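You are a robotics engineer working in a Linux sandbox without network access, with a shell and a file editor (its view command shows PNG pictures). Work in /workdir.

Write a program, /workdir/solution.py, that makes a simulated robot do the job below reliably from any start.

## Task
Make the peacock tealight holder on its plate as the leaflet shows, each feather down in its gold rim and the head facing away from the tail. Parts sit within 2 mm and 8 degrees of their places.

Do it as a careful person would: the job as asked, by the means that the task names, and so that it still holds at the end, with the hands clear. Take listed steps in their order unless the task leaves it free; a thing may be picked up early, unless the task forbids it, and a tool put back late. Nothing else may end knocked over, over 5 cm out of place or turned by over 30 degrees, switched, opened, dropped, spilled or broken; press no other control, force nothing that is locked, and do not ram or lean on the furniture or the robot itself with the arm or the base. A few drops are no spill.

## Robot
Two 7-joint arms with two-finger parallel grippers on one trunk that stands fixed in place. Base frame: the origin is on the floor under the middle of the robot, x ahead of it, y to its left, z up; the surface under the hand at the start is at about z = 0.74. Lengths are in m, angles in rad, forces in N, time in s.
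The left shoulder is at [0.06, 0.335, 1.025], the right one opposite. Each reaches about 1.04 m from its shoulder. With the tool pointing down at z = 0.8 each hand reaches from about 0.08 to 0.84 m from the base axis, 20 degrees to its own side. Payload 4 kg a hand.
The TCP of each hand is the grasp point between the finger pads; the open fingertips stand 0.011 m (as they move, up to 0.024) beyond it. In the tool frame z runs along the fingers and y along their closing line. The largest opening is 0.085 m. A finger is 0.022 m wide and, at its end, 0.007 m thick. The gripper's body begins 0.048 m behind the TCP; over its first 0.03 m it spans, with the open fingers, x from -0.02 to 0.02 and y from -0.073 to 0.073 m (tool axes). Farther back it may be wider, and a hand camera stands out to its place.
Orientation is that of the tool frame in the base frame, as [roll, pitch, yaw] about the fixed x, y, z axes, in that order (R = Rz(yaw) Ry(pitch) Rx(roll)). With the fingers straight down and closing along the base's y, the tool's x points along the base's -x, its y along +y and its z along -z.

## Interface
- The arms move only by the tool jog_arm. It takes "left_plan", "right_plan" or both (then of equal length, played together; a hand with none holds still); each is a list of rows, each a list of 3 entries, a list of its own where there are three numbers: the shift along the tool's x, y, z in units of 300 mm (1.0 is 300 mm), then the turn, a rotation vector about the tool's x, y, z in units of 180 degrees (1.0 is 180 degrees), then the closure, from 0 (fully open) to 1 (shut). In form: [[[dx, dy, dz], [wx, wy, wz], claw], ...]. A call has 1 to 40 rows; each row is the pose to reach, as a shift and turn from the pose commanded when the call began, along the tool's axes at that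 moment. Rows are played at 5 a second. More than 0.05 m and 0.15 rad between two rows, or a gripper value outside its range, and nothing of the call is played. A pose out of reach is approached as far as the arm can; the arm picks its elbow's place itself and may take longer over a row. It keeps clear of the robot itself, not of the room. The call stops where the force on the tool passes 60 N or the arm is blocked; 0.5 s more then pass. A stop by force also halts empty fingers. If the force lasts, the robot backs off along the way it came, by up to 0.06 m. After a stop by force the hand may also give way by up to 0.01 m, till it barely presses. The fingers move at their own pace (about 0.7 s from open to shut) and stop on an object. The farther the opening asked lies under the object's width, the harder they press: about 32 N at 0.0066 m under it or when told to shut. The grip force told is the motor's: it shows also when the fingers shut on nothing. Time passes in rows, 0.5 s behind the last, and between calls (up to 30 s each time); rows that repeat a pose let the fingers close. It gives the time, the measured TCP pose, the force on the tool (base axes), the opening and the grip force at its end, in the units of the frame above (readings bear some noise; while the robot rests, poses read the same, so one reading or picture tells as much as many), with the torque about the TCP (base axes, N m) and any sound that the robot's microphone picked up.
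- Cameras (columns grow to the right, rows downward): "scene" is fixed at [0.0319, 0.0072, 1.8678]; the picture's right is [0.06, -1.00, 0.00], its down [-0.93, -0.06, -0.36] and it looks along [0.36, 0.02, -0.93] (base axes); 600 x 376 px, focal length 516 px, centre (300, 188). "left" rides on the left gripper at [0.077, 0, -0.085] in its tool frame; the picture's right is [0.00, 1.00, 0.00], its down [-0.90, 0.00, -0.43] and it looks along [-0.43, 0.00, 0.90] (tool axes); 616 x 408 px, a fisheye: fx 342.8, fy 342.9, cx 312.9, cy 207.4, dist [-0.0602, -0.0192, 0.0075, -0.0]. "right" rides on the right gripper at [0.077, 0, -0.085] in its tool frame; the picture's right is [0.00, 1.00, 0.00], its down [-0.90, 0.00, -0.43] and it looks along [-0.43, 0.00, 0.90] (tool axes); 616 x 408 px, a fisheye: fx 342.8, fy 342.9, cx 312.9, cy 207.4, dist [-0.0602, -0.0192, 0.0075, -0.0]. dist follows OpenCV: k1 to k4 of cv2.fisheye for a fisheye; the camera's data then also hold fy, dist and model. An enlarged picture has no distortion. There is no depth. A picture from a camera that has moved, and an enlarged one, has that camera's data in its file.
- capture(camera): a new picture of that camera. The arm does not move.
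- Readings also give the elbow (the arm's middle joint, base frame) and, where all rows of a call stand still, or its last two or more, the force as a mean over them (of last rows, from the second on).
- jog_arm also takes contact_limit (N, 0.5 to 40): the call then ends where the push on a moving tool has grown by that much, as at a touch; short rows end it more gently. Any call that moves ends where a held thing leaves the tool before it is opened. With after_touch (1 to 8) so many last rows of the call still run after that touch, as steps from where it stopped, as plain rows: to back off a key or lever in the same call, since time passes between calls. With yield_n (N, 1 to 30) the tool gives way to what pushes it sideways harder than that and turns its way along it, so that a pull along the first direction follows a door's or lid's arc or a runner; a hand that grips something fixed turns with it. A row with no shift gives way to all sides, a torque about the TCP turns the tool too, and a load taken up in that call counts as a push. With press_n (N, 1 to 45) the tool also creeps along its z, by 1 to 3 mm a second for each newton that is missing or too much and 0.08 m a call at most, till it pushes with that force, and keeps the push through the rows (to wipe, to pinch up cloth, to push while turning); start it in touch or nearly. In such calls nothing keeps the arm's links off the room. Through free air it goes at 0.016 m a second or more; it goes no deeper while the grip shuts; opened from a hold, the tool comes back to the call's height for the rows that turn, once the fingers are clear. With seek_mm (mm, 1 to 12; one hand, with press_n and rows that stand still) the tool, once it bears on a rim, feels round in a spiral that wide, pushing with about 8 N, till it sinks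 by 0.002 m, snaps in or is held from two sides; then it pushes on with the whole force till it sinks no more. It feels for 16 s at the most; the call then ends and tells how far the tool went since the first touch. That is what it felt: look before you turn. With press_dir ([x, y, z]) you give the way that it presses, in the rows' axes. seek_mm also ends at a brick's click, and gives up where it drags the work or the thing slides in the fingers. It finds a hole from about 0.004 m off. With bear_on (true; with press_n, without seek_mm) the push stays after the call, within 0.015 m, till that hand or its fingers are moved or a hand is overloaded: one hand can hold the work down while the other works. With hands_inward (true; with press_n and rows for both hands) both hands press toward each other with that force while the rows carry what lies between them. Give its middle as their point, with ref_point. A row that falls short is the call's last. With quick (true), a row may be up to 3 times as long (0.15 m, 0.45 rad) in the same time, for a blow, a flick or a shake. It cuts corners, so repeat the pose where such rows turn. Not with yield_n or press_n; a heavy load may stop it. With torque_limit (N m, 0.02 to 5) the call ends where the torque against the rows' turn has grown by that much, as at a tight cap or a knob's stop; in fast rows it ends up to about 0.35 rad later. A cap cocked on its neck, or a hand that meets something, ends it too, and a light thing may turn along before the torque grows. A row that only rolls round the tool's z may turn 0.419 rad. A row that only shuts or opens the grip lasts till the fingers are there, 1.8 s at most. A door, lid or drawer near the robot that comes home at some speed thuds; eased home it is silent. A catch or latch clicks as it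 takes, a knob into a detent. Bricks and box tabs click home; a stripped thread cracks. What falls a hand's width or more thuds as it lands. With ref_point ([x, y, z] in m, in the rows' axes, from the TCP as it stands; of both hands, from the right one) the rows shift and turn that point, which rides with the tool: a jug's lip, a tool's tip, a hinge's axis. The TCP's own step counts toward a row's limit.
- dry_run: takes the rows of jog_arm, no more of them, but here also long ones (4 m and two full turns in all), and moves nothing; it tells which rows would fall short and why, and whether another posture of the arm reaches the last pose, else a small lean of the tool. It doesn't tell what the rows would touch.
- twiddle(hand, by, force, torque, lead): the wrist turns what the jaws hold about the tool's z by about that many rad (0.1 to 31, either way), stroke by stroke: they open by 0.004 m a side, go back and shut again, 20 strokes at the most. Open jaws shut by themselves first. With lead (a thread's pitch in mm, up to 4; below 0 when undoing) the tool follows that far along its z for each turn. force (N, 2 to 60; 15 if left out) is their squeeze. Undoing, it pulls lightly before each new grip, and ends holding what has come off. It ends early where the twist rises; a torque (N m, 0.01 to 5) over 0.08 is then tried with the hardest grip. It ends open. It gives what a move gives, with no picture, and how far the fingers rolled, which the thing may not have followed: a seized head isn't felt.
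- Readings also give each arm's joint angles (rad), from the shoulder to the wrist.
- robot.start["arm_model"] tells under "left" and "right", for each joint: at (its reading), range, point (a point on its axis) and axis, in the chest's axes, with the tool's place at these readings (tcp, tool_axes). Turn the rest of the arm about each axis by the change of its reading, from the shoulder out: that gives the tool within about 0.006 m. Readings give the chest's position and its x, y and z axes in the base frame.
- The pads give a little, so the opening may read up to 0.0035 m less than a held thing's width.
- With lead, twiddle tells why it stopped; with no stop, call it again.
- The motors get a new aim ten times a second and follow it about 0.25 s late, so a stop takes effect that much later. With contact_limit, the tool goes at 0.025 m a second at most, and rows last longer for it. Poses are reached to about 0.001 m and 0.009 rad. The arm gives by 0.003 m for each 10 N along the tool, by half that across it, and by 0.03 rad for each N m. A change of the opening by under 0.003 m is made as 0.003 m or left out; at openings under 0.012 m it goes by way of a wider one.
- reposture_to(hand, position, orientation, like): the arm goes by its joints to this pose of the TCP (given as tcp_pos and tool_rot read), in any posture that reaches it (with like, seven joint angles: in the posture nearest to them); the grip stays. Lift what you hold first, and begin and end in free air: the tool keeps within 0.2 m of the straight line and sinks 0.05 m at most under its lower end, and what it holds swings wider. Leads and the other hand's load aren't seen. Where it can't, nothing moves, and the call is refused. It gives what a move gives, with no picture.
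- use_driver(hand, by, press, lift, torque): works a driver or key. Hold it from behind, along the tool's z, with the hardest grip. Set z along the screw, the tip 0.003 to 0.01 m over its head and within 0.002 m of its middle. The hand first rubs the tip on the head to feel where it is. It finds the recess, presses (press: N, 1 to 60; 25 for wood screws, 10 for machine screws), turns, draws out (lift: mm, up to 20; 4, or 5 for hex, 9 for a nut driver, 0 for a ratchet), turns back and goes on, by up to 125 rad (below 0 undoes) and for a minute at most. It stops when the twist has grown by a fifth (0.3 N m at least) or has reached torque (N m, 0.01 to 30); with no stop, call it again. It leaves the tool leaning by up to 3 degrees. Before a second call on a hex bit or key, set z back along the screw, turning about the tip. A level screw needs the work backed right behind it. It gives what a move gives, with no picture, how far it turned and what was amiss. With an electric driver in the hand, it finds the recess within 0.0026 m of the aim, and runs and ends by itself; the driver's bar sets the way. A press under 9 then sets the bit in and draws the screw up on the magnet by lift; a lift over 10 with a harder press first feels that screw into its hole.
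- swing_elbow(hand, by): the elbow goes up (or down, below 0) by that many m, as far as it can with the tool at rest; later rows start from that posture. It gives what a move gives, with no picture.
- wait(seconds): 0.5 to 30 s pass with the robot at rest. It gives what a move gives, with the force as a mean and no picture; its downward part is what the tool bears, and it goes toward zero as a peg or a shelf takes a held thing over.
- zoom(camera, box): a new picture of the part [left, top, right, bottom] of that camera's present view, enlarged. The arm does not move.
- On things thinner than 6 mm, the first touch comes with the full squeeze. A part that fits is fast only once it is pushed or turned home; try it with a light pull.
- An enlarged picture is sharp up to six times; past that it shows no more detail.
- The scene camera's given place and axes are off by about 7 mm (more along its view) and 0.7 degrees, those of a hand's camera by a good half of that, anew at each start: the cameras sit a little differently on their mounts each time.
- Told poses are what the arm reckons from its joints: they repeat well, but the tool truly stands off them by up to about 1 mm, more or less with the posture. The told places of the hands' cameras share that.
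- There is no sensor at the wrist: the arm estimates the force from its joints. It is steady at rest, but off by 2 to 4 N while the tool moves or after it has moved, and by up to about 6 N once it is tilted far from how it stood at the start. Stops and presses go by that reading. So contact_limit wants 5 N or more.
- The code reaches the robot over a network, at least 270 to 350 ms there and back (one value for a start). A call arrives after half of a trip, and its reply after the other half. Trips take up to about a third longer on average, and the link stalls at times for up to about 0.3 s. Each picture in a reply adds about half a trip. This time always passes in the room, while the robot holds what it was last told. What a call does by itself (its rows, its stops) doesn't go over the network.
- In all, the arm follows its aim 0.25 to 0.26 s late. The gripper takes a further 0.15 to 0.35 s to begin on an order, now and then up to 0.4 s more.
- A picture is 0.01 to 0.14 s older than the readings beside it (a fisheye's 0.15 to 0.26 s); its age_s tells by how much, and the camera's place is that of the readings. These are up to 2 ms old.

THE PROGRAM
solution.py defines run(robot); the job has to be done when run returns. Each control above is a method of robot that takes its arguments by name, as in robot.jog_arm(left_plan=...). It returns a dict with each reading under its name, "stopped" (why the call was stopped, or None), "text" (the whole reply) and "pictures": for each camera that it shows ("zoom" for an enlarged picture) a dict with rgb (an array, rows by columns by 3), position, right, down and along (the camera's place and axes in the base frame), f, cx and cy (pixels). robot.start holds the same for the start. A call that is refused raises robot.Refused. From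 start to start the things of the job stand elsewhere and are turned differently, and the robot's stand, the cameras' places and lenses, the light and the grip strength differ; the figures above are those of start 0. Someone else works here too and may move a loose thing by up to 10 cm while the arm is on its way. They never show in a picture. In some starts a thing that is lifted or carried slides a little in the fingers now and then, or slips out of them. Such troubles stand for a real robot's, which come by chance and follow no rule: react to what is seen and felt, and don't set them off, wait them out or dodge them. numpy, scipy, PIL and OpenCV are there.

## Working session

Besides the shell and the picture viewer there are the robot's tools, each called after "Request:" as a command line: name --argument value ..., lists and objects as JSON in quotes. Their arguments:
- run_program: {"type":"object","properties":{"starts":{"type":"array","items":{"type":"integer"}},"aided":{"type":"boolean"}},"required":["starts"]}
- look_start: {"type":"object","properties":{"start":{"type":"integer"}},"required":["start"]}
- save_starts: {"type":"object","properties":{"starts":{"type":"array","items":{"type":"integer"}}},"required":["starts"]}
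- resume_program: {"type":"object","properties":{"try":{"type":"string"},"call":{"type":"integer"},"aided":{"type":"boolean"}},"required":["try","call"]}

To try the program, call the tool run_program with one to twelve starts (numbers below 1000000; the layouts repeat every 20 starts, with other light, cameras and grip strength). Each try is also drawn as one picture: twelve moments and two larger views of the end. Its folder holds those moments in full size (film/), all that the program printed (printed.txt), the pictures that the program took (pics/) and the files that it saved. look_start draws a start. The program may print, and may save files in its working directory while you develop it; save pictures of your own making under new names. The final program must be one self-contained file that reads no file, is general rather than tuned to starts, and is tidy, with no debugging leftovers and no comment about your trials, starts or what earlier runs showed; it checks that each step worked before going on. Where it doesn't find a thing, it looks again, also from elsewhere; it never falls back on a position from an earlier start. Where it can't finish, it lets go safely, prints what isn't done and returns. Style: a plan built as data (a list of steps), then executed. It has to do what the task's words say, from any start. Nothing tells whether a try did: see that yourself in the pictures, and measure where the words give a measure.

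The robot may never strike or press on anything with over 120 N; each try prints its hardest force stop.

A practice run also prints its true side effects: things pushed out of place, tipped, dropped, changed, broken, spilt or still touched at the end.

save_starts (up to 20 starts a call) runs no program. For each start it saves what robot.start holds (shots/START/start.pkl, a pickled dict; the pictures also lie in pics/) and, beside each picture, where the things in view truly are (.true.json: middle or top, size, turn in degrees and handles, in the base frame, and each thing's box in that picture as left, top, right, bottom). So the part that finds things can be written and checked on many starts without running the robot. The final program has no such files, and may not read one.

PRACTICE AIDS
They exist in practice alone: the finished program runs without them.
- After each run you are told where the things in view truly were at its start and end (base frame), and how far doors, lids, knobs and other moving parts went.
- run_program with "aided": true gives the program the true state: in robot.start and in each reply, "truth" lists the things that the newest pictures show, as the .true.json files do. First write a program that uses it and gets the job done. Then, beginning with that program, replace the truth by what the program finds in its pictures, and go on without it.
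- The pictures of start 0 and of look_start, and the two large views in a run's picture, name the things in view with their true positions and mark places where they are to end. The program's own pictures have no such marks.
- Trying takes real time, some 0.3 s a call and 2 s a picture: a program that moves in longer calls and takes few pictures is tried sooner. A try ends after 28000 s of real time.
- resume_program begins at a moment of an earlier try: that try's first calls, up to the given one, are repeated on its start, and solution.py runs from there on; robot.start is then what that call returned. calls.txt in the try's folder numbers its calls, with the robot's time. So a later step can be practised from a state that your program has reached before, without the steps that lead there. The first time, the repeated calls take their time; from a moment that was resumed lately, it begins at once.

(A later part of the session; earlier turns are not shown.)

```bash
cd /workdir && cat src/30_view* src/35_fit*
```

```text
# ---------------------------------------------------------------- pictures

CAMERA = pose(spin([0, -25.48 * DEG, 0]) @ spin([0, 0, np.pi / 2]), (0.0768, 0.0, -0.0845))
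WIDE_BOX = (70, 0, 556, 370)

# Per colour: the middle and half-width of its hue in degrees, and the chroma at which it begins.
HUES = {"green": (150, 38, 0.30), "teal": (212, 23, 0.38), "blue": (258, 22, 0.32), "purple": (306, 25, 0.32),
        "red": (3, 28, 0.22), "gold": (91, 21, 0.34), "wood": (58, 20, 0.13)}


def ramp(value, middle, width):
    return np.clip((value - middle) / width + 0.5, 0, 1)


def sample(mask, pixels):
    """The mask at these pixels; outside the picture its nearest border counts."""
    at = np.clip(np.round(pixels).astype(int), 0, np.array(mask.shape[::-1]) - 1)
    return mask[at[..., 1], at[..., 0]]


def disc(radius):
    size = 2 * max(int(round(radius)), 1) + 1
    return cv2.getStructuringElement(cv2.MORPH_ELLIPSE, (size, size))


@dataclass
class Lens:
    """What calibration finds for one hand camera: the errors of its mount and its height, and its colour of the felt."""
    mount: np.ndarray = field(default_factory=lambda: np.eye(4))
    grey: np.ndarray = field(default_factory=lambda: np.array([155.0, 145.0, 121.0]))
    lift: float = 0.0


class Image:
    """A white-balanced picture with maps, from 0 to 1, of how much each pixel is of a colour."""

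    def __init__(self, rgb, cell):
        self.rgb, self.cell = rgb.astype(np.float32), cell
        self.maps = {}

    @cached_property
    def tone(self):
        r, g, b = cv2.split(np.log(cv2.GaussianBlur(self.rgb, (0, 0), 0.8) + 12))
        u, v = (r - g) / 2 ** 0.5, (r + g - 2 * b) / 6 ** 0.5
        return np.degrees(np.arctan2(v, u)), np.hypot(u, v), (r + g + b) / 3 - np.log(140)

    def map(self, colour):
        if colour not in self.maps:
            self.maps[colour] = self.compute(colour).astype(np.float32)
        return self.maps[colour]

    def compute(self, colour):
        hue, chroma, light = self.tone
        if colour == "shine":
            return cv2.GaussianBlur(self.rgb[..., 1] - 0.5 * self.rgb[..., 2], (0, 0), 0.6) / 60
        if colour == "dark":
            return np.clip(-np.log(cv2.GaussianBlur(self.rgb.max(2), (0, 0), 0.8) / 128 + 0.2), -0.1, 0.7) / 0.6
        if colour == "shade":
            return np.clip(-np.log(cv2.GaussianBlur(self.rgb[..., 0], (0, 0), 0.8) / 128 + 0.12), 0.3, 2) / 2
        if colour == "felt":
            return ramp(-chroma, -0.13, 0.1) * ramp(light, -0.85, 0.2)
        if colour == "paper":
            return ramp(-chroma, -0.14, 0.12) * ramp(light, 0.0, 0.3)
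        if colour == "white":
            scale = self.cell / (8 * MM)
            small = cv2.resize(np.clip(light * 80 + 160, 0, 255).astype(np.uint8), None, fx=scale, fy=scale,
                               interpolation=cv2.INTER_AREA)
            around = cv2.resize(cv2.medianBlur(small, 13).astype(np.float32), light.shape[::-1]) / 80 - 2
            return ramp(light - around, 0.25, 0.25) * ramp(-chroma, -0.22, 0.1) * ramp(light, -0.05, 0.2)
        middle, half, start = HUES[colour]
        off = np.abs((hue - middle + 180) % 360 - 180)
        likeness = ramp(chroma, start, 0.6 * start) * ramp(-off, -half, 8)
        if colour == "gold":
            r, g, b = cv2.split(self.rgb)
            return np.maximum(likeness, ramp(g, 180, 20) * ramp(g - b, 10, 12) * ramp(g - 0.75 * r - 0.25 * b, 0, 8))
        return likeness

    def blobs(self, colour, allowed):
        """The outer contours of the patches of a colour, with small gaps closed."""
        mask = ((self.map(colour) > 0.5) & allowed).astype(np.uint8)
        mask = cv2.morphologyEx(mask, cv2.MORPH_CLOSE, disc(1.5 * MM / self.cell))
        if self.cell < 0.8 * MM:
            mask = cv2.morphologyEx(mask, cv2.MORPH_OPEN, disc(0.9 * MM / self.cell))
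        contours = cv2.findContours(mask, cv2.RETR_EXTERNAL, cv2.CHAIN_APPROX_NONE)[0]
        return [c[:, 0] for c in contours if cv2.contourArea(cv2.convexHull(c)) * self.cell ** 2 > 60 * MM ** 2]


class View(Image):
    """An enlarged (pinhole) picture of a hand camera, with the place it was taken from."""

    def __init__(self, picture, lens, opening, distance):
        self.picture, self.lens, self.opening, self.distance = picture, lens, opening, distance
        self.raw = picture["rgb"]
        super().__init__(self.raw * (128 / lens.grey), distance / picture["f"])
        self.f = picture["f"]
        self.centre = np.array([picture["cx"], picture["cy"]]) - 0.5
        axes = np.array([picture["right"], picture["down"], picture["along"]]).T
        self.told = pose(Rotation.from_matrix(axes).as_matrix(), picture["position"] + UP * lens.lift)
        self.tool = self.told @ inv(CAMERA)

    def balanced(self):
        """The same view with the lens's present white balance."""
        return View(self.picture, self.lens, self.opening, self.distance)

    @property
    def camera(self):
        return self.told @ self.lens.mount

    @property
    def eye(self):
        return self.camera[:3, 3]

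    def project(self, points):
        q = moved(inv(self.camera), points)
        return q[..., :2] / np.maximum(q[..., 2:], 0.01) * self.f + self.centre

    def rays(self, pixels):
        flat = (np.asarray(pixels, float) - self.centre) / self.f
        return np.concatenate([flat, np.ones_like(flat[..., :1])], -1) @ self.camera[:3, :3].T

    def on_level(self, pixels, z):
        """Where the rays through these pixels meet the level z."""
        rays = self.rays(pixels)
        return self.eye + rays * (z - self.eye[2]) / np.minimum(rays[..., 2:], -1e-3)

    def contains(self, pixels, border=2):
        size = np.array(self.raw.shape[1::-1])
        return ((pixels >= border) & (pixels <= size - 1 - border)).all(-1)

    def across(self, T, points, tangents, outward):
        """The pixels of edge points and the edges' outward normals in the picture."""
        pixels = self.project(moved(T, points))
        along = unit(self.project(moved(T, points + 1e-4 * tangents)) - pixels)
        normals = along[:, ::-1] * (1, -1)
        out = self.project(moved(T, points + 1e-4 * unit(outward))) - pixels
        return pixels, normals * np.sign((normals * out).sum(1))[:, None]

    def cover(self, bodies, margin=0):
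        """The mask of the pixels that convex bodies cover, grown by a margin in pixels."""
        mask = np.zeros(self.raw.shape[:2], np.uint8)
        for body in bodies:
            hull = cv2.convexHull(np.clip(self.project(body), -3e4, 3e4).astype(np.float32))
            cv2.fillConvexPoly(mask, np.round(hull * 16).astype(np.int32), 1, shift=4)
        return (cv2.dilate(mask, disc(margin)) if margin else mask) > 0

    def gripper(self):
        """The mask of the hand's own fingers."""
        return self.cover([moved(self.tool, body) for body in gripper_bodies(self.opening)], self.f / 70)


class Overhead(Image):
    """Views laid flat on one level and seen from above; each spot comes from the nearest camera."""

    def __init__(self, views, blind, low, high, level, cell):
        self.low, self.level = np.array(low, float), level
        x, y = np.meshgrid(*(np.arange(a, b, cell) for a, b in zip(low, high)))
        self.points = np.dstack([x, y, np.full_like(x, level)])
        nearest = np.full(x.shape, np.inf)
        rgb = np.full(self.points.shape, 128, np.float32)
        for view in views:
            pixels = view.project(self.points).astype(np.float32)
            distance = np.linalg.norm(self.points - view.eye, axis=2)
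            better = view.contains(pixels) & ~sample(blind(view), pixels) & (distance < nearest)
            smooth = cv2.GaussianBlur(view.raw * (128 / view.lens.grey).astype(np.float32), (0, 0), 0.4 * max(cell / view.cell, 0.5))
            rgb[better] = cv2.remap(smooth, pixels, None, cv2.INTER_LINEAR)[better]
            nearest[better] = distance[better]
        self.seen = np.isfinite(nearest)
        super().__init__(rgb, cell)

    def place(self, pixels):
        pixels = np.asarray(pixels, float)
        return np.concatenate([pixels * self.cell + self.low, np.full_like(pixels[..., :1], self.level)], -1)


# ---------------------------------------------------------------- fitting shapes to pictures

FREE = (0.05, 0.05, 0.05, 1.0, 1.0, 1.0)
SLIDING = (0.02, 0.02, 1e-5, 1e-4, 1e-4, 0.2)


@dataclass
class Fit:
    pose: np.ndarray
    support: float = 0.0        # the share of the expected outline that was found
    count: int = 0
    information: np.ndarray = None


def find_edges(view, colour, pixels, normals, reach, exact):
    """How far along each normal, in pixels, the colour ends, and how sharply.

    With exact, the edge is then set on the steepest change of the picture itself.
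    """
    step = 0.75
    width = int(np.clip(reach / 3, 2, 1.4 * MM / view.cell + 2) / step)
    count = int(reach / step) + width + 4
    offsets = np.arange(-count, count + 1) * step
    lines = (pixels[:, None] + normals[:, None] * offsets[:, None]).astype(np.float32)

    def profile(layer):
        return cv2.remap(layer, lines, None, cv2.INTER_LINEAR, borderMode=cv2.BORDER_REPLICATE)

    def peak(values, width):
        sums = np.cumsum(values, 1)
        drop = (2 * sums[:, width:-width] - sums[:, :-2 * width] - sums[:, 2 * width:]) / width
        at = offsets[width:-width] + step / 2
        best = (drop * np.exp(-0.6 * (at / reach) ** 2) * (np.abs(at) <= reach))[:, 1:-1].argmax(1) + 1
        before, top, after = (drop[np.arange(len(drop)), best + k] for k in (-1, 0, 1))
        return at[best] + step * np.clip((before - after) / np.minimum(2 * (before - 2 * top + after), -1e-6), -1, 1), top

    found, sharpness = peak(profile(view.map(colour)), width)
    if exact:
        rgb = profile(view.rgb)
        inside, outside = (rgb[:, np.abs(offsets - side * 2.5) < 1.6].mean(1) for side in (-1, 1))
        found = peak((rgb * unit(inside - outside)[:, None]).sum(2), 2)[0]
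    return found, sharpness


def stiffness_of(give, axes):
    """The spring that holds a pose, from how far it may give along and about the axes."""
    both = np.kron(np.eye(2), axes)
    return both @ np.diag(1 / np.square(give)) @ both.T


def settle(points, normals, levels, T, start, stiffness, slack):
    """Moves T so that its points come onto their planes (normal . x = level); outliers are ignored."""
    for _ in range(5):
        gaps = (moved(T, points) * normals).sum(1) - levels
        local = normals @ T[:3, :3]
        jacobian = np.c_[local, np.cross(points, local)]
        weights = 1 / (1 + (gaps / slack) ** 2) ** 1.5 / (2 * slack) ** 2
        information = (jacobian.T * weights) @ jacobian
        pull = (jacobian.T * weights) @ gaps + stiffness @ untwist(inv(start) @ T)
        T = T @ twist(-np.linalg.solve(information + stiffness, pull))
    return T, (moved(T, points) * normals).sum(1) - levels, information


def align(model, colour, views, start, reach, give=FREE, blind=None, exact=True, axes=np.eye(3)):
    """Fits a model's outline to the edges in the views, searching within reach of the pose start.

    give is how far the pose may stray along and about the axes; blind(view) masks what is hidden.
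    """
    stiffness = stiffness_of(give, start[:3, :3].T @ axes)
    T, finest = start, max(0.4 * MM, 2 * max(view.cell for view in views))
    masks = [blind(view) if blind else None for view in views]
    reaches = [reach] + list(np.geomspace(reach, finest, max(int(np.log(reach / finest) / 0.45), 0) + 2)) + [finest]
    for stage, reach in enumerate(reaches):
        points, normals, levels, expected = [], [], [], 0
        for view, mask in zip(views, masks):
            outline = model.outline(view, T)
            pixels, across = view.across(T, *outline)
            shown = view.contains(pixels, 5) & (True if mask is None else ~sample(mask, pixels))
            if not shown.any():
                continue
            pixels, across = pixels[shown], across[shown]
            offsets, sharpness = find_edges(view, colour, pixels, across, reach / view.cell,
                                            exact and stage >= len(reaches) - 2)
            edge, clear = pixels + across * offsets[:, None], sharpness > 0.12
            planes = unit(np.cross(view.rays(edge), view.rays(edge + across[:, ::-1] * (1, -1))))[clear]
            points.append(outline[0][shown][clear])
            normals.append(planes)
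            levels.append(planes @ view.eye)
            expected += len(pixels)
        if sum(map(len, points)) < 15:
            return Fit(start)
        T, gaps, information = settle(np.vstack(points), np.vstack(normals), np.concatenate(levels),
                                      T, start, stiffness, 0.4 * reach)
    count = int((np.abs(gaps) < 0.75 * finest).sum())
    return Fit(T, count / expected, count, information)


def orientations(form):
    """Rotations spread over all that look different for this form of part."""
    count = 600 if form == "round" else 200
    z = 1 - 2 * np.arange(count) / count
    around = np.arange(count) * 2.39996
    ups = np.c_[np.sqrt(1 - z ** 2) * np.cos(around), np.sqrt(1 - z ** 2) * np.sin(around), z]
    tilts = [rotation_onto(UP, up) for up in ups if form == "head" or up[2] > -0.05]
    yaws = [0.0] if form == "round" else np.arange(0, 360, 15) * DEG
    return np.array([tilt @ spin(UP * yaw) for tilt in tilts for yaw in yaws], np.float32)


ORIENTATIONS = {form: orientations(form) for form in ("feather", "round", "head")}


def poses_within(kind, views, contours):
    """The poses, best first, in which the part fills the hulls of its patches in two or more views."""
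    normals, levels = [], []
    directions = circle(1.0, n=28)[:, :2]
    for view, contour in zip(views, contours):
        edge = directions * ((contour @ directions.T).max(0)[:, None] + 0.5)
        planes = unit(np.cross(view.rays(edge), view.rays(edge + directions[:, ::-1] * (1, -1))))
        planes *= np.sign(((view.rays(edge + directions) - view.rays(edge)) * planes).sum(1))[:, None]
        normals.append(planes)
        levels.append(planes @ view.eye)
    normals, levels = np.vstack(normals), np.concatenate(levels)
    points, rotations = kind.shape.points, ORIENTATIONS[kind.form]
    corners = points[ConvexHull(points, qhull_options="QJ").vertices].astype(np.float32)
    turned = normals.astype(np.float32) @ rotations
    room = levels - np.concatenate([(chunk @ corners.T).max(2) for chunk in np.array_split(turned, 24)])
    places = room @ np.linalg.pinv(normals).T
    misfit = np.abs(room - places @ normals.T).mean(1)
    results, damping = [], stiffness_of([0.02] * 3 + [0.2] * 3, np.eye(3))
    for _ in range(6):
        best = misfit.argmin()
        T = pose(Rotation.from_matrix(rotations[best]).as_matrix(), places[best])
        for slack in (3, 2, 1.5, 1, 1, 0.7):
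            touching = corners[(normals @ T[:3, :3] @ corners.T).argmax(1)].astype(float)
            T, gaps, _ = settle(touching, normals, levels, T, T, damping, slack * MM)
        results.append((float(np.minimum(np.abs(gaps), 3 * MM).mean()), T))
        misfit[(rotations * rotations[best]).sum((1, 2)) > 1 + 2 * np.cos(35 * DEG)] = np.inf
    return sorted(results, key=lambda result: result[0])


def calibrate(lens, plate_views, finger_view, plate):
    """Finds the camera's mount from views of the plate and of the fingers; returns the plate's pose and the misfit."""
    jitter = np.diag(np.square([0.3 * MM] * 3 + [0.001] * 3))

    def sighting(view, fit):
        covariance = np.linalg.inv(6 * fit.information + np.eye(6)) + jitter
        return inv(view.camera) @ fit.pose, np.linalg.cholesky(np.linalg.inv(covariance)).T

    for reach in (8 * MM, 2 * MM):
        fits = [align(PLATE_EDGES, "shine", [view], plate, reach, blind=View.gripper, exact=False) for view in plate_views]
        pads = align(pad_edges(finger_view.opening), "dark", [finger_view], finger_view.tool, reach / 2, give=[0.01] * 6)
        if min(fit.support for fit in fits) < 0.5 or pads.support < 0.6:
            raise Trouble("the plate or the fingers were not seen clearly")
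        plates = [(view.told, *sighting(view, fit)) for view, fit in zip(plate_views, fits)]
        fingers, weight = sighting(finger_view, pads)

        def unpack(x):
            return twist(x[:6]), plate @ shift(*x[6:9]) @ turn("z", x[9])

        def residuals(x):
            mount, place = unpack(x)
            return np.concatenate([w @ untwist(inv(place) @ told @ mount @ seen) for told, seen, w in plates]
                                  + [weight @ untwist(CAMERA @ mount @ fingers), x[:6] / 0.008])

        solution = least_squares(residuals, np.zeros(10), x_scale=1e-3)
        lens.mount, plate = unpack(solution.x)
    return plate, float(np.abs(solution.fun).max())
```

```bash
cd /workdir && cat src/40_arm* src/50_world* src/55_route*
```

```text
# ---------------------------------------------------------------- the arms

class Chain:
    """Kinematics of one arm, from the model in robot.start."""

    def __init__(self, start, side):
        model = start["arm_model"][side]
        chest = pose(np.array(start["chest axes"]).T, start["chest position"])
        self.zero = np.array(model["at"])
        self.limits = np.array(model["range"])
        self.points = moved(chest, model["point"])
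        self.axes = unit(np.array(model["axis"]) @ chest[:3, :3].T)
        self.tool = chest @ pose(Rotation.from_matrix(np.array(model["tool_axes"]).T).as_matrix(), model["tcp"])
        self.shoulder = self.points[1]

    def forward(self, joints):
        """The tool's pose and the Jacobian."""
        T, points, axes = np.eye(4), np.empty((7, 3)), np.empty((7, 3))
        for i, (point, axis) in enumerate(zip(self.points, self.axes)):
            points[i], axes[i] = T[:3, :3] @ point + T[:3, 3], T[:3, :3] @ axis
            rotation = spin(axis * (joints[i] - self.zero[i]))
            T = T @ pose(rotation, point - rotation @ point)
        T = T @ self.tool
        return T, np.vstack([np.cross(axes, T[:3, 3] - points).T, axes.T])

    def converge(self, joints, goal):
        joints = joints.copy()
        for _ in range(30):
            T, jacobian = self.forward(joints)
            error = np.r_[goal[:3, 3] - T[:3, 3], cv2.Rodrigues(goal[:3, :3] @ T[:3, :3].T)[0].ravel()]
            if span(error) < 1e-4:
                return (joints + np.pi) % (2 * np.pi) - np.pi
            jacobian[:, 2] = 0
            step = jacobian.T @ np.linalg.solve(jacobian @ jacobian.T + 1e-4 * np.eye(6), error)
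            joints += step * min(1.0, 0.5 / np.abs(step).max())
        return None

    def allows(self, joints):
        """Whether a posture keeps off the joints' limits."""
        return bool(((joints > self.limits[:, 0] + 0.05) & (joints < self.limits[:, 1] - 0.05)).all() and joints[3] > 0.25)

    def solve(self, goal):
        """An elbow-up posture for the pose, away from joint limits and singularities, or None."""
        wrist = moved(goal, [0, 0, -0.31]) - self.shoulder
        if not 0.30 < span(wrist) < 0.725:
            return None
        for swivel in (0.0, 0.35, -0.35, 0.7, -0.7):
            joints = np.array([0.0, 0.6, swivel, 1.5, 0.0, 1.1, 0.0])
            T = self.forward(joints)[0]
            bearing = heading(wrist) - heading(T[:3, 3] - self.shoulder)
            joints[0] = ((bearing + np.pi) % (2 * np.pi) - np.pi) * np.sign(self.axes[0, 2])
            T, jacobian = self.forward(joints)
            joints[6] = heading(T[:3, :3].T @ goal[:3, 0]) * np.sign(jacobian[3:, 6] @ T[:3, 2])
            joints = self.converge(joints, goal)
            if joints is None:
                continue
            slack = np.minimum(joints - self.limits[:, 0], self.limits[:, 1] - joints)
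            if slack.min() > 0.12 and slack[6] > 0.2 and joints[3] > 0.35 and joints[5] > 0.3 and abs(joints[4]) < 2.0:
                return joints
        return None


class Arm:
    """One arm with its gripper and hand camera."""

    def __init__(self, robot, side):
        self.robot, self.side = robot, side
        self.chain = Chain(robot.start, side)
        self.lens = Lens()
        self.closure = 0.0
        self.load = None
        self.bias = np.zeros(3)     # from where the tool reads to where its camera's place puts it
        self.read(robot.start)
        self.aim = self.tcp

    def read(self, reply):
        told = {name[len(self.side) + 1:]: value for name, value in reply.items() if name.startswith(self.side + "_")}
        self.tcp = pose(Rotation.from_euler("xyz", told["tool_rot"]).as_matrix(), told["tcp_pos"] + self.bias)
        self.joints = np.array(told["joint angles"])
        self.opening = told["gripper_width"]
        self.force = np.array(told["wrist_force"])
        self.stopped = reply["stopped"]

    def arrive(self, reply, goal):
        """Takes in a move's reply; says whether the move ran to its end."""
        self.read(reply)
        done = not self.stopped and span(self.tcp[:3, 3] - goal[:3, 3]) < 6 * MM
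        self.aim = goal if done else self.tcp
        return done

    def hop(self, goal, joints, splits=2):
        """Goes by the joints to the pose, in the posture given; a refused move is tried in halves."""
        try:
            reply = self.robot.reposture_to(
                hand=self.side, position=(goal[:3, 3] - self.bias).tolist(), like=joints.tolist(),
                orientation=Rotation.from_matrix(goal[:3, :3]).as_euler("xyz").tolist())
        except self.robot.Refused as refusal:
            if not splits:
                raise Trouble(f"the {self.side} arm cannot go there: {refusal}") from None
            middle = (self.joints + joints) / 2
            return self.hop(self.chain.forward(middle)[0], middle, splits - 1) and self.hop(goal, joints, splits - 1)
        return self.arrive(reply, goal)

    def glide(self, goal, pace=0.03, rest=0, **options):
        """Goes in a straight line to the pose, in rows no longer than pace."""
        way = untwist(inv(self.aim) @ goal)
        count = int(np.clip(np.ceil(max(span(way[:3]) / pace, span(way[3:]) / 0.1)), 1, 40 - rest))
        shares = np.r_[np.arange(1, count + 1) / count, np.ones(rest)]
        rows = [[(way[:3] * s / 0.3).tolist(), (way[3:] * s / np.pi).tolist(), self.closure] for s in shares]
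        try:
            reply = self.robot.jog_arm(**{self.side + "_plan": rows}, **options)
        except self.robot.Refused as refusal:
            raise Trouble(f"the {self.side} arm cannot go there: {refusal}") from None
        return self.arrive(reply, goal)

    def set_opening(self, opening):
        closure = float(np.clip(1 - opening / FULL_OPENING, 0, 1))
        if closure != self.closure:
            self.closure = closure
            self.glide(self.aim, rest=1)

    @property
    def gripping(self):
        """Whether something keeps the fingers from closing as far as they were told."""
        return self.opening > (1 - self.closure) * FULL_OPENING + 1.5 * MM

    def extent(self):
        """Points on the hand and on what it holds, in the tool frame."""
        load = [moved(self.load.pose, self.load.kind.body)] if self.load else []
        return np.vstack([hand_points(self.opening), finger_points(self.opening, 0)] + load)

    def look(self, point=None, radius=0.0):
        """A picture of the ball of that radius round the point, or a wide one."""
        box, distance = WIDE_BOX, 0.45
        if point is not None:
            q = moved(inv(self.aim @ CAMERA @ self.lens.mount), point)
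            off = np.arctan2(span(q[:2]), q[2])
            middle = np.array([313, 207]) + 343 * off * (1 - 0.06 * off ** 2 - 0.02 * off ** 4) * unit(q[:2])
            middle = np.clip(middle, 20, (596, 388))
            half = max(343 * np.arctan2(radius, span(q)), 35)
            box, distance = np.clip(np.r_[middle - half, middle + half], 0, (616, 408, 616, 408)), q[2]
        reply = self.robot.zoom(camera=self.side, box=[int(v) for v in box])
        view = View(reply["pictures"]["zoom"], self.lens, self.opening, distance)
        error = view.tool[:3, 3] - self.tcp[:3, 3]
        self.bias, self.aim, self.tcp = self.bias + error, shift(*error) @ self.aim, shift(*error) @ self.tcp
        return view


# ---------------------------------------------------------------- what is on the table

MAT_HALF = np.array([0.150, 0.350])
LEAFLET_HALF, LEAFLET_LENGTH, LEAFLET_LEAN = 0.21, 0.305, 30 * DEG
LEAFLET = Solid(moved(turn("y", LEAFLET_LEAN), lattice((0,), (-LEAFLET_HALF, LEAFLET_HALF), (0.004, LEAFLET_LENGTH))))
FELT = Solid(lattice(*[(3 * MM - half, half - 3 * MM) for half in MAT_HALF], (0,)))
AREA = (np.array([0.0, -1.0]), np.array([1.15, 0.9]))
WALL_BEYOND_MAT = 0.28


@dataclass(eq=False)
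class Thing:
    """A loose thing; its pose is known once it has been looked at closely."""
    kind: Kind
    place: np.ndarray
    pose: np.ndarray = None
    distance: float = 0.0       # from how near it has been seen
    sightings: int = 1
    support: float = 0.8        # how well its pose fitted the pictures
    failures: int = 0


def rectangle(x0, x1, y0, y1):
    return lattice((x0, x1), (y0, y1), (0,))


def match(overhead, evidence, patches, yaws):
    """The level pose at which weighted patches best match the evidence, and the score out of 1."""
    half = int(max(np.linalg.norm(points[:, :2], axis=1).max() for points, _ in patches) / overhead.cell) + 1
    padded = np.pad(evidence * overhead.seen, half).astype(np.float32)
    best = (-1.0, None)
    for yaw in yaws:
        template = np.zeros((2 * half + 1,) * 2, np.float32)
        for points, weight in patches:
            corners = moved(turn("z", yaw), points)[:, :2] / overhead.cell + half
            cv2.fillConvexPoly(template, cv2.convexHull(np.round(corners * 16).astype(np.int32)), weight, shift=4)
        _, score, _, at = cv2.minMaxLoc(cv2.matchTemplate(padded, template / np.abs(template).sum(), cv2.TM_CCORR))
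        if score > best[0]:
            best = (score, pose(None, overhead.place(at)) @ turn("z", yaw))
    return best[1], best[0]


def recognise(view, colour, contour, level):
    """The loose thing that a patch of colour may be, or None."""
    hull = cv2.convexHull(contour)
    middle, sides, _ = cv2.minAreaRect((view.on_level(hull[:, 0], level)[:, :2] / MM).astype(np.float32))
    short, long = np.sort(sides) + view.cell / MM
    inside = cv2.fillConvexPoly(np.zeros(view.raw.shape[:2], np.uint8), hull, 1) > 0
    own = inside & (view.map(colour) > 0.5)
    filled, light = own.sum() / inside.sum(), np.percentile(view.tone[2][own], 30)
    if colour == "gold":
        kind = None if long < 36 or long > 90 or short < 18 else CUP if filled > 0.6 else GOLD_BANGLE
    elif colour == "white":
        kind = TEALIGHT if 28 < long < 50 and short > 18 and filled > 0.7 else None
    elif colour == "purple":
        kind = PURPLE_BANGLE if long > 35 else None
    elif colour == "wood":
        kind = STAND if 18 < long < 38 and short > 14 else None
    elif colour == "blue" and (long > 48 or light < -1.5):
        kind = HEAD if 18 < long < 130 else None
    else:
        kind = {"green": GREEN, "teal": TEAL, "blue": BLUE}[colour] if 12 < long < 80 and short > 7 else None
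    place = np.r_[np.array(middle) * MM, level]
    return kind and Thing(kind, place, distance=span(place - view.eye))


class Relief:
    """The height of whatever stands on each spot of the table."""
    CELL = 1 * MM

    def __init__(self, table, bodies):
        heights = np.full(np.round((AREA[1] - AREA[0]) / self.CELL).astype(int)[::-1], table, np.float32)
        for body in sorted(bodies, key=lambda body: body[:, 2].max()):
            corners = np.round((body[:, :2] - AREA[0]) / self.CELL * 16).astype(np.int32)
            cv2.fillConvexPoly(heights, cv2.convexHull(corners), float(body[:, 2].max()), shift=4)
        self.layers = {0: heights}

    def gap(self, points, margin):
        """How far the lowest of the points (last but one axis) stays above the things within a margin of it."""
        cells = round(margin / self.CELL)
        if cells not in self.layers:
            self.layers[cells] = cv2.dilate(self.layers[0], np.ones((2 * cells + 1,) * 2))
        return (points[..., 2] - sample(self.layers[cells], (points[..., :2] - AREA[0]) / self.CELL)).min(-1)


class World:
    """What the cameras have found so far."""

    def __init__(self):
        self.table = 0.74
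        self.plate = self.mat = self.leaflet = None
        self.things = []
        self.seated = {}        # slot -> pose in the plate's frame

    @property
    def felt(self):
        return self.table + MAT_THICKNESS

    def on_plate(self, point):
        outline = cv2.convexHull(PLATE_OUTLINE[:, :2].astype(np.float32))
        return cv2.pointPolygonTest(outline, moved(inv(self.plate), point)[:2].tolist(), False) > 0

    def forget(self, thing):
        self.things = [other for other in self.things if other is not thing]

    def add(self, thing):
        """Notes an examined thing in place of the earlier sightings of it."""
        body = cv2.convexHull(self.body_of(thing)[:, :2].astype(np.float32))
        self.things = [other for other in self.things if other.kind.colour != thing.kind.colour
                       or cv2.pointPolygonTest(body, other.place[:2].tolist(), True) < -8 * MM] + [thing]

    def ground(self, point):
        """The height of the table, mat or plate under a point."""
        if self.on_plate(point):
            return self.plate[2, 3]
        return self.felt if (np.abs(moved(inv(self.mat), point)[:2]) < MAT_HALF + 5 * MM).all() else self.table

    def body_of(self, thing):
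        if thing.pose is not None:
            return moved(thing.pose, thing.kind.body)
        return thing.place * (1, 1, 0) + circle(thing.kind.radius, self.ground(thing.place) + np.ptp(thing.kind.body[:, 2]) + 2 * MM)

    def seated_bodies(self, but=None):
        return [moved(self.plate @ T, slot.kind.body) for slot, T in self.seated.items() if slot is not but]

    def leaflet_body(self):
        foot = rectangle(-0.004, 0.19, -LEAFLET_HALF - 0.004, LEAFLET_HALF + 0.004)
        top = LEAFLET.points[LEAFLET.points[:, 2] > 0.1] * (1, 1.03, 1.03)
        return moved(self.leaflet, np.vstack([foot, top]))

    def relief(self, without=None):
        """The obstacles, leaving out one loose thing; before the survey, anything may be as tall as the leaflet."""
        if self.plate is None:
            return Relief(self.table + LEAFLET_LENGTH * np.cos(LEAFLET_LEAN), [])
        bodies = [moved(self.mat, rectangle(*(np.outer(MAT_HALF + 1 * MM, (-1, 1)).ravel()))), moved(self.plate, PLATE_OUTLINE)]
        bodies += [moved(self.plate, body) for body in PLATE_FITTINGS] + self.seated_bodies()
        bodies += [self.body_of(thing) for thing in self.things if without is None or not (
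            thing is without or thing.pose is None and span((thing.place - without.place)[:2]) < 0.7 * without.kind.radius)]
        bodies += [moved(self.mat, rectangle(-1, 1, -1.5, -MAT_HALF[1] - WALL_BEYOND_MAT) + UP)]
        if self.leaflet is not None:
            side = LEAFLET_HALF + 3 * MM
            for rise in np.arange(0.01, LEAFLET_LENGTH * np.cos(LEAFLET_LEAN) + 0.02, 0.01):
                strip = rectangle((rise - 0.01) * np.tan(LEAFLET_LEAN) - 6 * MM, 0.2, -side, side)
                bodies.append(moved(self.leaflet, strip + UP * rise))
        return Relief(self.table, bodies)

    def blind(self, view):
        """The pixels in which the table cannot be seen."""
        if self.leaflet is None:
            return view.gripper()
        return view.gripper() | view.cover([self.leaflet_body()], 2)

    def fixtures(self, view, colour, but=None):
        """The pixels where that colour belongs to the plate or to what is already seated on it."""
        bodies = [moved(self.plate @ T, slot.kind.body) for slot, T in self.seated.items()
                  if slot is not but and (slot.kind.colour == colour or colour in ("gold", "white"))]
        if colour in ("gold", "white"):
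            bodies += [moved(self.plate, body) for body in PLATE_FITTINGS]
        if colour == "wood":
            felt = view.cover([moved(self.mat, FELT.points * (0.97, 0.985, 1))])
            return ~felt | view.cover([moved(self.plate, PLATE_OUTLINE * 1.05)])
        return view.cover(bodies, 2.0 * MM / view.cell + 1)

    def find_plate(self, views):
        """Finds the plate roughly, by its red outline; says whether it did."""
        overhead = Overhead(views, self.blind, *AREA, self.felt + PLATE_THICKNESS, 4 * MM)
        evidence = overhead.map("red") - np.maximum(overhead.map("felt"), overhead.map("wood"))
        plate, score = match(overhead, evidence, [(PLATE_OUTLINE * 1.2, -1.0), (PLATE_OUTLINE, 1.0)], np.arange(0, 360, 4) * DEG)
        if score > 0.35:
            self.plate = plate
        return score > 0.35

    def find_furniture(self, views):
        """Finds the mat and the leaflet."""
        overhead = Overhead(views, View.gripper, *AREA, self.felt, 3 * MM)
        wood, (x, y) = overhead.map("wood"), MAT_HALF
        patches = [(rectangle(-x - 0.03, x + 0.03, -y - 0.03, y + 0.03), -1.0), (rectangle(-x, x, -y, y), 1.0),
                   (rectangle(0.03 - x, x - 0.03, 0.03 - y, y - 0.03), 0.1)]
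        mat, score = match(overhead, 1 - 2 * wood, patches, np.arange(-45, 46, 1.5) * DEG)
        if score < 0.4:
            raise Trouble("the mat was not found")
        self.mat = align(FELT, "felt", views, mat, 8 * MM, SLIDING, View.gripper).pose

        on_mat = (np.abs(moved(inv(self.mat), overhead.points)[..., :2]) < MAT_HALF + 3 * MM).all(-1)
        near = np.linalg.norm(overhead.points - self.mat[:3, 3], axis=2) < 0.5
        evidence = ((1 - wood) * ramp(overhead.tone[2], -0.3, 0.4) - wood) * (near & ~on_mat)
        y = LEAFLET_HALF
        patches = [(rectangle(-0.025, 0.05, -y - 0.06, y + 0.06), -1.0), (rectangle(0, 0.05, -y, y), 1.0)]
        leaflet, score = match(overhead, evidence, patches, heading(self.mat[:3, 0]) + np.arange(-45, 46, 1.5) * DEG)
        if score < 0.45:
            raise Trouble("the leaflet was not found")
        self.leaflet = align(LEAFLET, "paper", views, raised(leaflet, -MAT_THICKNESS), 20 * MM, SLIDING, View.gripper).pose

    def sightings(self, view, colour, but=None):
        """The things of a colour that a view shows whole, each with its contour."""
        blind, found = self.blind(view), []
        edge = cv2.dilate(blind.astype(np.uint8), disc(2)) > 0
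        for contour in view.blobs(colour, ~blind & ~self.fixtures(view, colour, but)):
            if not view.contains(contour).all() or sample(edge, contour).mean() > 0.15:
                continue
            rough = view.on_level(contour.mean(0), self.felt)
            if (np.abs(moved(inv(self.mat), rough)[:2]) < MAT_HALF + 0.24).all():
                thing = recognise(view, colour, contour, self.ground(rough) + 7 * MM)
                found += [(thing, contour)] if thing else []
        return found

    def same(self, view, old, new, contour):
        """Whether a new sighting is of a thing that is already known."""
        slack = 0.015 * new.distance + 3 * MM
        if old.pose is None:
            return span((new.place - old.place)[:2]) < 0.6 * max(old.kind.radius, new.kind.radius) + slack
        outline = cv2.convexHull(view.project(self.body_of(old)).astype(np.float32))
        return cv2.pointPolygonTest(outline, contour.mean(0).tolist(), True) > -slack * view.f / new.distance

    def notice(self, view):
        """Brings the list of loose things up to date with a view."""
        blind = cv2.dilate(self.blind(view).astype(np.uint8), disc(0.02 / view.cell)) > 0
        missed = []
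        for thing in self.things:
            rim = view.project(thing.place + circle(thing.kind.radius + 0.015, n=8))
            if span(thing.place - view.eye) < 0.32 and view.contains(rim).all() and not sample(blind, rim).any():
                missed.append(thing)
        for colour in ("green", "teal", "blue", "purple", "gold", "white", "wood"):
            for new, contour in self.sightings(view, colour):
                twins = [old for old in self.things if old.kind.colour == colour and self.same(view, old, new, contour)]
                if not twins:
                    self.things.append(new)
                    continue
                old = min(twins, key=lambda old: span(new.place - old.place))
                old.sightings += 1
                missed = [thing for thing in missed if thing is not old]
                if old.pose is None and new.distance < old.distance:
                    old.kind, old.place, old.distance = new.kind, new.place, new.distance
        self.things = [thing for thing in self.things if thing not in missed]


# ---------------------------------------------------------------- ways through the air

NEAR, WIDE, FAR = 1 * MM, 7 * MM, 18 * MM       # margins for the fingers, the rest of the hand, and travel
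HEADROOM = 15 * MM


def legs(chain, start, goal, depth=0):
    """Splits a move by the joints till it keeps near the straight line; gives its stops and the poses passed."""
    count = int(np.abs(goal - start).max() / 0.04) + 5
    passed = np.array([chain.forward(joints)[0] for joints in np.linspace(start, goal, count)])
    ends = passed[[0, -1], :3, 3]
    strays = np.linalg.norm(passed[:, :3, 3] - np.linspace(*ends, count), axis=1).max() > 0.14
    if not strays and passed[:, 2, 3].min() > ends[:, 2].min() - 0.015:
        return [goal], passed
    middle = chain.converge((start + goal) / 2, pose(passed[count // 2, :3, :3], ends.mean(0)))
    if depth > 2 or middle is None or not chain.allows(middle):
        return None
    halves = [legs(chain, start, middle, depth + 1), legs(chain, middle, goal, depth + 1)]
    return None if None in halves else (halves[0][0] + halves[1][0], np.concatenate([halves[0][1], halves[1][1]]))


def swept(poses, points):
    return np.einsum("nij,pj->npi", poses[:, :3, :3], points) + poses[:, None, :3, 3]


def exits(arm, T, joints, relief):
    """Poses in free air that lie a straight glide from T, each with its distance and posture."""
    points, found = arm.extent(), []
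    home = unit((arm.chain.shoulder - T[:3, 3]) * (1, 1, 0))
    least = min(relief.gap(moved(T, points), WIDE), 5 * MM) - 1 * MM
    for distance in (0.0, 0.02, 0.045, 0.08, 0.13, 0.2, 0.29):
        for way in (UP, unit(UP + home), unit(UP - home), unit(0.3 * UP + home)):
            glide = np.array([pose(None, way * part) @ T for part in np.linspace(0, distance, int(distance / 0.01) + 1)])
            if relief.gap(moved(glide[-1], points), FAR) < HEADROOM or relief.gap(swept(glide, points), WIDE).min() < least:
                continue
            posture = arm.chain.converge(joints, glide[-1]) if distance else joints
            if not distance or posture is not None and arm.chain.allows(posture) and np.abs(posture - joints).max() < 1.3:
                found.append((distance, glide[-1], posture))
                break
    return found


def route(arm, goal, relief):
    """The lowest clear way to a pose: a list of poses, each with its posture, or with None for a glide."""
    posture = arm.chain.solve(goal)
    if posture is None:
        raise Trouble(f"a pose is out of the {arm.side} arm's reach")
    pairs = product(exits(arm, arm.aim, arm.joints, relief), exits(arm, goal, posture, relief))
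    for (rise, start, first), (fall, end, last) in sorted(pairs, key=lambda pair: pair[0][0] + pair[1][0]):
        way = legs(arm.chain, first, last)
        if way and relief.gap(swept(way[1], arm.extent()), FAR).min() > HEADROOM - 5 * MM:
            hops = [(arm.chain.forward(joints)[0], joints) for joints in way[0][:-1]] + [(end, last)]
            return [(start, None)] * (rise > 0) + hops + [(goal, None)] * (fall > 0)
    raise Trouble(f"no clear way was found for the {arm.side} arm")


def swings(step):
    """Turns about the vertical, the smallest first."""
    return np.array(sorted(range(step - 180, 181, step), key=abs)) * DEG


def handiest(arm, options):
    """Of lists of poses, the first in reach without a long turn of the wrist, else the first in reach, else None."""
    fallback = None
    for poses in options:
        posture = arm.chain.solve(poses[0])
        if posture is not None and all(arm.chain.solve(T) is not None for T in poses[1:]):
            if abs(posture[6] - arm.joints[6]) < 2.2:
                return poses
            fallback = fallback or poses
    return fallback


def viewpoint(point, side, tilt, slant, distance):
    """The tool's pose from which its camera sees the point, slanting off the tool's axis toward its x and y."""
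    rotation = (tool_down((0, 0, 0), side) @ turn("y", tilt))[:3, :3]
    return pose(rotation, point + rotation @ (distance * unit(np.r_[slant, -1.0]) - CAMERA[:3, 3]))


def viewpoints(arm, point, slants, distance, relief, side=None, tilts=(0.0, 0.3, -0.3, 0.6, -0.6)):
    """One clear pose for each slant, with the camera as near as may be to a side (or to where it is); else None."""
    points, wanted = arm.extent(), heading(arm.aim[:3, 0]) if side is None else side
    for tilt in tilts:
        options = ([viewpoint(point, wanted + swing, tilt, slant, distance) for slant in slants] for swing in swings(30))
        options = (poses for poses in options if all(relief.gap(moved(T, points), FAR) > HEADROOM for T in poses))
        poses = handiest(arm, options) if side is None else next(filter(None, (handiest(arm, [o]) for o in options)), None)
        if poses:
            return poses
    return None
```

```bash
cd /workdir && cat src/60_grasp* src/65_examine* src/70_plan* src/90_run*
```

```text
# ---------------------------------------------------------------- grasps

LAYING_LEANS = np.array([50, 43, 35, 20, 0]) * DEG      # how far the tool may lean to lay a part down


@dataclass
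class Grasp:
    hold: Hold
    tool: np.ndarray        # the tool's pose in the part's frame
    settled: np.ndarray     # the same once the fingers have squared the part up
    gap: float              # between each open pad and the part
    cost: float


@dataclass
class Load:
    """What a hand holds."""
    kind: Kind
    grasp: Grasp
    pose: np.ndarray        # in the tool frame

    def clearance(self, relief, tool):
        return clearance(relief, tool, self.grasp.hold.width, self.kind.gaps[-1])


def clearance(relief, tool, width, gap):
    """How far the hand, with the fingers anywhere between open and closed, stays clear of things."""
    return min(relief.gap(moved(tool, finger_points(width, gap)), NEAR),
               relief.gap(moved(tool, hand_points(width + 2 * gap)), WIDE) - 2 * MM)


def standoff(kind, grasp):
    """How far the tool draws back from a grasp to be clear of the part."""
    return fingertip(grasp.hold.width) - moved(inv(grasp.tool), kind.body)[:, 2].min() + 18 * MM


def laid(held, limit):
    """The tool's turn that has its part as nearly upright as a lean within the limit allows."""
    back = unit(np.cross(held[:3, 2], -UP)) * max(lean(held) - limit, 0)
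    return pose(spin(back) @ held[:3, :3])


def pinches(kind, hold, frame):
    """Where the tool, turned as the frame, may stand to bear on the hold without snagging; with each place's cost."""
    tips = lattice(np.arange(-6, 7, 3), (0,), np.arange(-8, 12.1, 1)) * MM
    line, body = (moved(inv(frame), points) - tips[:, None] for points in (hold.line, kind.body))
    bearing = ((np.abs(line[..., 0]) < PAD_HALF_WIDTH - 2 * MM) & (line[..., 2] < -0.4 * MM)).sum(1)
    x, y, z = np.abs(body[..., 0]), np.abs(body[..., 1]) - hold.width / 2, body[..., 2]
    snags = (x < 13 * MM) & (z < 0) & (1.5 * MM < y) & (y < 25 * MM)
    snags |= (x < 22 * MM) & ((z < -36 * MM) & (y > -4 * MM) | (z < -43 * MM - fingertip(hold.width)))
    costs = hold.cost + np.abs(tips[:, 0]) / (4 * MM) + 1.5 * np.maximum(6 - bearing, 0) - 0.3 * np.minimum(bearing, 9)
    usable = (bearing >= 4) & ~snags.any(1)
    return tips[usable] - (0, 0, fingertip(hold.width)), costs[usable]


def tightness(gaps, least, ample):
    """What it costs to pass things so closely."""
    return np.where(gaps > least, 2 * np.maximum(ample - gaps, 0) / MM, np.inf)


def grasps(thing, seat, relief):
    """The grasps on a thing where it lies, cheapest first: those that can seat it, and those that can move it."""
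    kind, seating, moving = thing.kind, [], []
    for hold, side, pitch in product(kind.holds, (1, -1), swings(10)):
        y = side * hold.axis
        z = spin(y * pitch) @ unit(hold.line[0] - hold.line[-1])
        frame = pose(np.c_[np.cross(y, z), y, z], hold.line.mean(0))
        if lean(thing.pose @ frame) > 66 * DEG:
            continue
        places, costs = pinches(kind, hold, frame)
        if not len(places):
            continue
        costs = costs + lean(thing.pose @ frame) / (30 * DEG)
        fingers = finger_points(hold.width, kind.gaps[-1]) + places[:, None]
        up = laid(frame, LAYING_LEANS[0])[2, :3]
        fall = (moved(inv(frame), kind.body) @ up).min() - (fingers @ up).min(1)
        uses = [(moving, lean(frame) / (30 * DEG) + max(lean(frame) - 45 * DEG, 0) / (2 * DEG) + tightness(-fall, -np.inf, 1 * MM))]
        if lean(frame) < 52 * DEG:
            gaps = relief.gap(moved(seat @ frame, fingers), NEAR)
            uses.append((seating, lean(frame) / (8 * DEG) + tightness(gaps, 0.9 * MM, 1.5 * MM)))
        for (narrowing, gap), roll in product(enumerate(kind.gaps), np.array([0, 12, -12]) * DEG):
            rolled = frame @ turn("x", roll)
            gaps = relief.gap(moved(thing.pose @ rolled, finger_points(hold.width, gap) + places[:, None]), NEAR)
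            picking = costs + 3 * narrowing + abs(roll) / (4 * DEG) + tightness(gaps, 0.8 * MM, 2.5 * MM)
            for found, extra in uses:
                best = (picking + extra).argmin()
                if np.isfinite(picking[best] + extra[best]):
                    place = shift(*places[best])
                    found.append(Grasp(hold, rolled @ place, frame @ place, gap, picking[best] + extra[best]))
    return [sorted(found, key=lambda grasp: grasp.cost) for found in (seating, moving)]


def can_pick(arm, thing, grasp, relief):
    tool, back = thing.pose @ grasp.tool, standoff(thing.kind, grasp)
    return (all(clearance(relief, backed(tool, part), grasp.hold.width, grasp.gap) > 0.5 * MM for part in np.linspace(0, back, 5))
            and all(arm.chain.solve(T) is not None for T in (tool, backed(tool, back), raised(tool, 0.03))))


def seating_pose(arm, load, seat, relief, least=0.5 * MM):
    """A clear pose of the tool that has its load in the seat, or None; round parts may be turned any way."""
    turns = [0.0]
    if load.kind.form == "round":
        turns = heading(arm.aim[:3, 0]) - heading((seat @ inv(load.pose))[:3, 0]) + swings(15)
    tools = (seat @ turn("z", angle) @ inv(load.pose) for angle in turns)
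    poses = handiest(arm, ([tool, raised(tool, 0.06)] for tool in tools if load.clearance(relief, tool) > least))
    return poses[0] if poses else None


def free_spots(world, kind, near):
    """Spots on the felt with room for a part and the hand, the best first."""
    relief, inset = world.relief(), MAT_HALF - kind.radius - 12 * MM
    spots = moved(world.mat, lattice(*[np.arange(-half, half, 0.01) for half in inset], (0,)))
    room = sum((relief.gap(spots[:, None], kind.radius + margin) > -1 * MM) for margin in np.array([2, 8, 14, 20, 30, 40]) * MM)
    edge = (inset - np.abs(moved(inv(world.mat), spots)[:, :2])).min(1)
    costs = np.linalg.norm(spots - near, axis=1) - 0.07 * room - 3 * np.minimum(edge, 0.04)
    chosen = []
    for spot in spots[room > 0][np.argsort(costs[room > 0])]:
        if all(span(spot - other) > 0.05 for other in chosen):
            chosen.append(spot)
    return chosen


def drawn_aside(tool):
    """The tool moved level toward where it leans, from under a part that it has let go."""
    return pose(None, unit(-tool[:3, 2] * (1, 1, 0)) * 0.022) @ tool


def laying_pose(arm, spots, relief):
    """A clear pose of the tool that has its load on one of the spots, as nearly upright as can be; or None."""
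    load, held = arm.load, inv(arm.load.pose)
    fingers = finger_points(load.grasp.hold.width, load.kind.gaps[-1])
    for limit, spot in product(np.unique(np.minimum(LAYING_LEANS, lean(held)))[::-1], spots):
        leaning = laid(held, limit)
        part = moved(leaning @ load.pose, load.kind.body)
        lowest = min(part[:, 2].min(), moved(leaning, fingers)[:, 2].min() - 0.7 * MM)
        leaning = shift(*-part.mean(0)[:2], -lowest) @ leaning
        tools = (shift(*spot) @ turn("z", angle) @ leaning
                 for angle in heading(arm.aim[:3, 0]) - heading(leaning[:3, 0]) + swings(30))
        options = ([tool, drawn_aside(tool), raised(tool, 0.04)] for tool in tools)
        poses = handiest(arm, (poses for poses in options if all(load.clearance(relief, T) > 0.5 * MM for T in poses)))
        if poses:
            return poses[0]
    return None


# ---------------------------------------------------------------- parts seen from close by

CONVINCING = 0.45       # the support from which a fit counts as found


def turned_over(kind, T):
    return T @ shift(z=2 * kind.middle[2]) @ turn("x", np.pi)


def fit_part(world, kind, views, start, reach, but=None, **options):
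    """Aligns a part's outline, leaving out what the fingers and the taller things on the plate may hide."""
    top = moved(start, kind.body)[:, 2].max()
    bodies = [moved(world.plate, POST)] + world.seated_bodies(but)
    taller = [body for body in bodies if body[:, 2].max() > top - 4 * MM]
    model, colour = kind.outline
    if kind.form == "feather" and world.on_plate(start[:3, 3]):
        model = Sunk(model, world.plate[2, 3] + RIM_TOP + 1.5 * MM)
    return align(model, colour, views, start, reach, blind=lambda view: view.gripper() | view.cover(taller), **options)


def identify(world, views, thing):
    """The part of the thing's colour that both views show near its place, or None."""
    colour, patches = thing.kind.colour, []
    for view in views:
        contours = view.blobs(colour, ~world.blind(view) & ~world.fixtures(view, colour))
        contours = [c for c in contours if cv2.contourArea(cv2.convexHull(c)) * view.cell ** 2 > 120 * MM ** 2]
        aim = view.project(thing.place).tolist()
        patches.append(sorted(contours, key=lambda c: -cv2.pointPolygonTest(cv2.convexHull(c), aim, True))[:2])
    for contours in product(*patches):
        fits = [(kind, fit_part(world, kind, views, T, 3 * MM)) for kind in PARTS if kind.colour == colour
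                for misfit, T in poses_within(kind, views, contours)[:4] if misfit < 1.6 * MM]
        fits = [(kind, fit) for kind, fit in fits if fit.support > CONVINCING and rests(world, kind, fit.pose)]
        if fits:
            kind, fit = max(fits, key=lambda pair: pair[1].support)
            return Thing(kind, moved(fit.pose, kind.middle), fit.pose, support=fit.support)
    return None


def rests(world, kind, T):
    """Whether a pose has the part at a height where it could lie."""
    return -6 * MM < moved(T, kind.body)[:, 2].min() - world.table < 0.08


def face_up(thing, views):
    """The pose with the feather's gem on its z side, or None if no view shows a face."""
    kind, votes = thing.kind, []
    for view, (sign, T) in product(views, ((1, thing.pose), (-1, turned_over(kind, thing.pose)))):
        gem = moved(T, circle(1.5 * MM, 2 * kind.middle[2], n=12))
        facing = unit(view.eye - gem.mean(0)) @ T[:3, 2]
        if facing > 0.3:
            votes.append(sign * facing * (0.6 - sample(view.map(kind.colour), view.project(gem)).mean()))
    if abs(sum(votes)) < 0.1:
        return None
    return thing.pose if sum(votes) > 0 else turned_over(kind, thing.pose)


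def levelled(world, kind, T):
    """The pose set exactly on the ground if it is nearly so."""
    ground = world.ground(T[:3, 3])
    if angle_between(T[:3, 2], UP) < 4 * DEG and abs(T[2, 3] - ground) < 2 * MM:
        middle = moved(T, kind.middle)
        return pose(upright(T)[:3, :3], (*middle[:2], ground + kind.middle[2])) @ shift(*-kind.middle)
    return T


def measure_load(load, view):
    """The pose of a held part in the tool frame, given its height and tilt there; None if it is not seen so."""
    model, colour = load.kind.outline
    if not load.kind.is_ring:
        squeeze = np.diag([1, min(view.opening / load.grasp.hold.width, 1), 1, 1])
        model = Squeezed(model, inv(load.pose) @ squeeze @ load.pose)
    start = view.tool @ load.pose
    z = start[:3, 2]
    x = unit(np.cross(view.tool[:3, 1], z))
    fit = align(model, colour if load.kind.form == "round" else "shade", [view], start, 3 * MM,
                (0.003, 0.001, 1e-5, 1e-4, 1e-4, 0.2), View.gripper, axes=np.c_[x, np.cross(z, x), z])
    return inv(view.tool) @ fit.pose if fit.support > CONVINCING else None


# ---------------------------------------------------------------- the plan

@dataclass(frozen=True, eq=False)
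class Slot:
    """One step of the leaflet: a part and its place, in the plate's frame."""
    kind: Kind
    where: str
    seat: np.ndarray
    entry: float                # the height of the edge that the part has to pass
    drop: float = 0.0           # how far above its seat the fingers have to let it go
    holder: "Slot" = None       # the part that it stands in

    def __str__(self):
        return f"{self.kind.name} {self.where}"

    def holds(self, T):
        """Whether a part at this pose, in the plate's frame, sits in its place."""
        off = inv(self.seat) @ T
        askew = 0.0 if self.kind.form == "round" else abs(heading(off[:3, 0]))
        middle = moved(off, self.kind.middle) - self.kind.middle
        return (span(middle[:2]) < 1.8 * MM and abs(middle[2]) < 1.6 * MM
                and angle_between(off[:3, 2], UP) < 5.5 * DEG and askew < 6 * DEG)


CUP_SLOT = Slot(CUP, "in the post", shift(z=POST_FLOOR), POST_TOP)
PLAN = [
    *[Slot(GREEN, f"in inner rim {n + 1}", INNER_RIMS[n], RIM_TOP) for n in range(5)],
    *[Slot(TEAL, f"in outer rim {n + 1}", OUTER_RIMS[n], RIM_TOP) for n in (0, 2, 4, 6)],
    *[Slot(BLUE, f"in outer rim {n + 1}", OUTER_RIMS[n], RIM_TOP) for n in (1, 3, 5)],
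    *[Slot(kind, f"number {n + 1} on the post", shift(z=10 * n * MM), POST_TOP, POST_TOP - (10 * n + 3.5) * MM)
      for n, kind in enumerate((PURPLE_BANGLE, GOLD_BANGLE, PURPLE_BANGLE))],
    CUP_SLOT,
    Slot(TEALIGHT, "in the cup", shift(z=POST_FLOOR + CUP_FLOOR), POST_FLOOR + CUP_HEIGHT, holder=CUP_SLOT),
    Slot(HEAD, "in its socket", SOCKET, SOCKET_TOP),
]


def persist(action, what):
    """Tries an action a few times; says whether it went through."""
    for _ in range(3):
        try:
            action()
            return True
        except Trouble as trouble:
            print(f"{what}: {trouble}")
    return False


def execute(builder, plan):
    """Works on the first step that is not done, until a last look finds all of them done."""
    seated, attempts = builder.world.seated, dict.fromkeys(plan, 0)
    while len(seated) < len(plan):
        slot = next(slot for slot in plan if slot not in seated)
        attempts[slot] += 1
        if attempts[slot] > ATTEMPTS:
            return
        try:
            builder.attempt(slot)
        except Trouble as trouble:
            print(f"{slot}: {trouble}")
            builder.free_hands(slot)
        if len(seated) == len(plan):
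            persist(builder.review, "the last look")


def run(robot):
    builder = Builder(robot)
    if persist(builder.get_ready, "the survey"):
        execute(builder, PLAN)
    for arm in builder.by_turn():
        persist(lambda: builder.park(arm), "parking")
    undone = [str(slot) for slot in PLAN if slot not in builder.world.seated]
    print("Not done: " + "; ".join(undone) if undone else "The peacock tealight holder is finished.")
```

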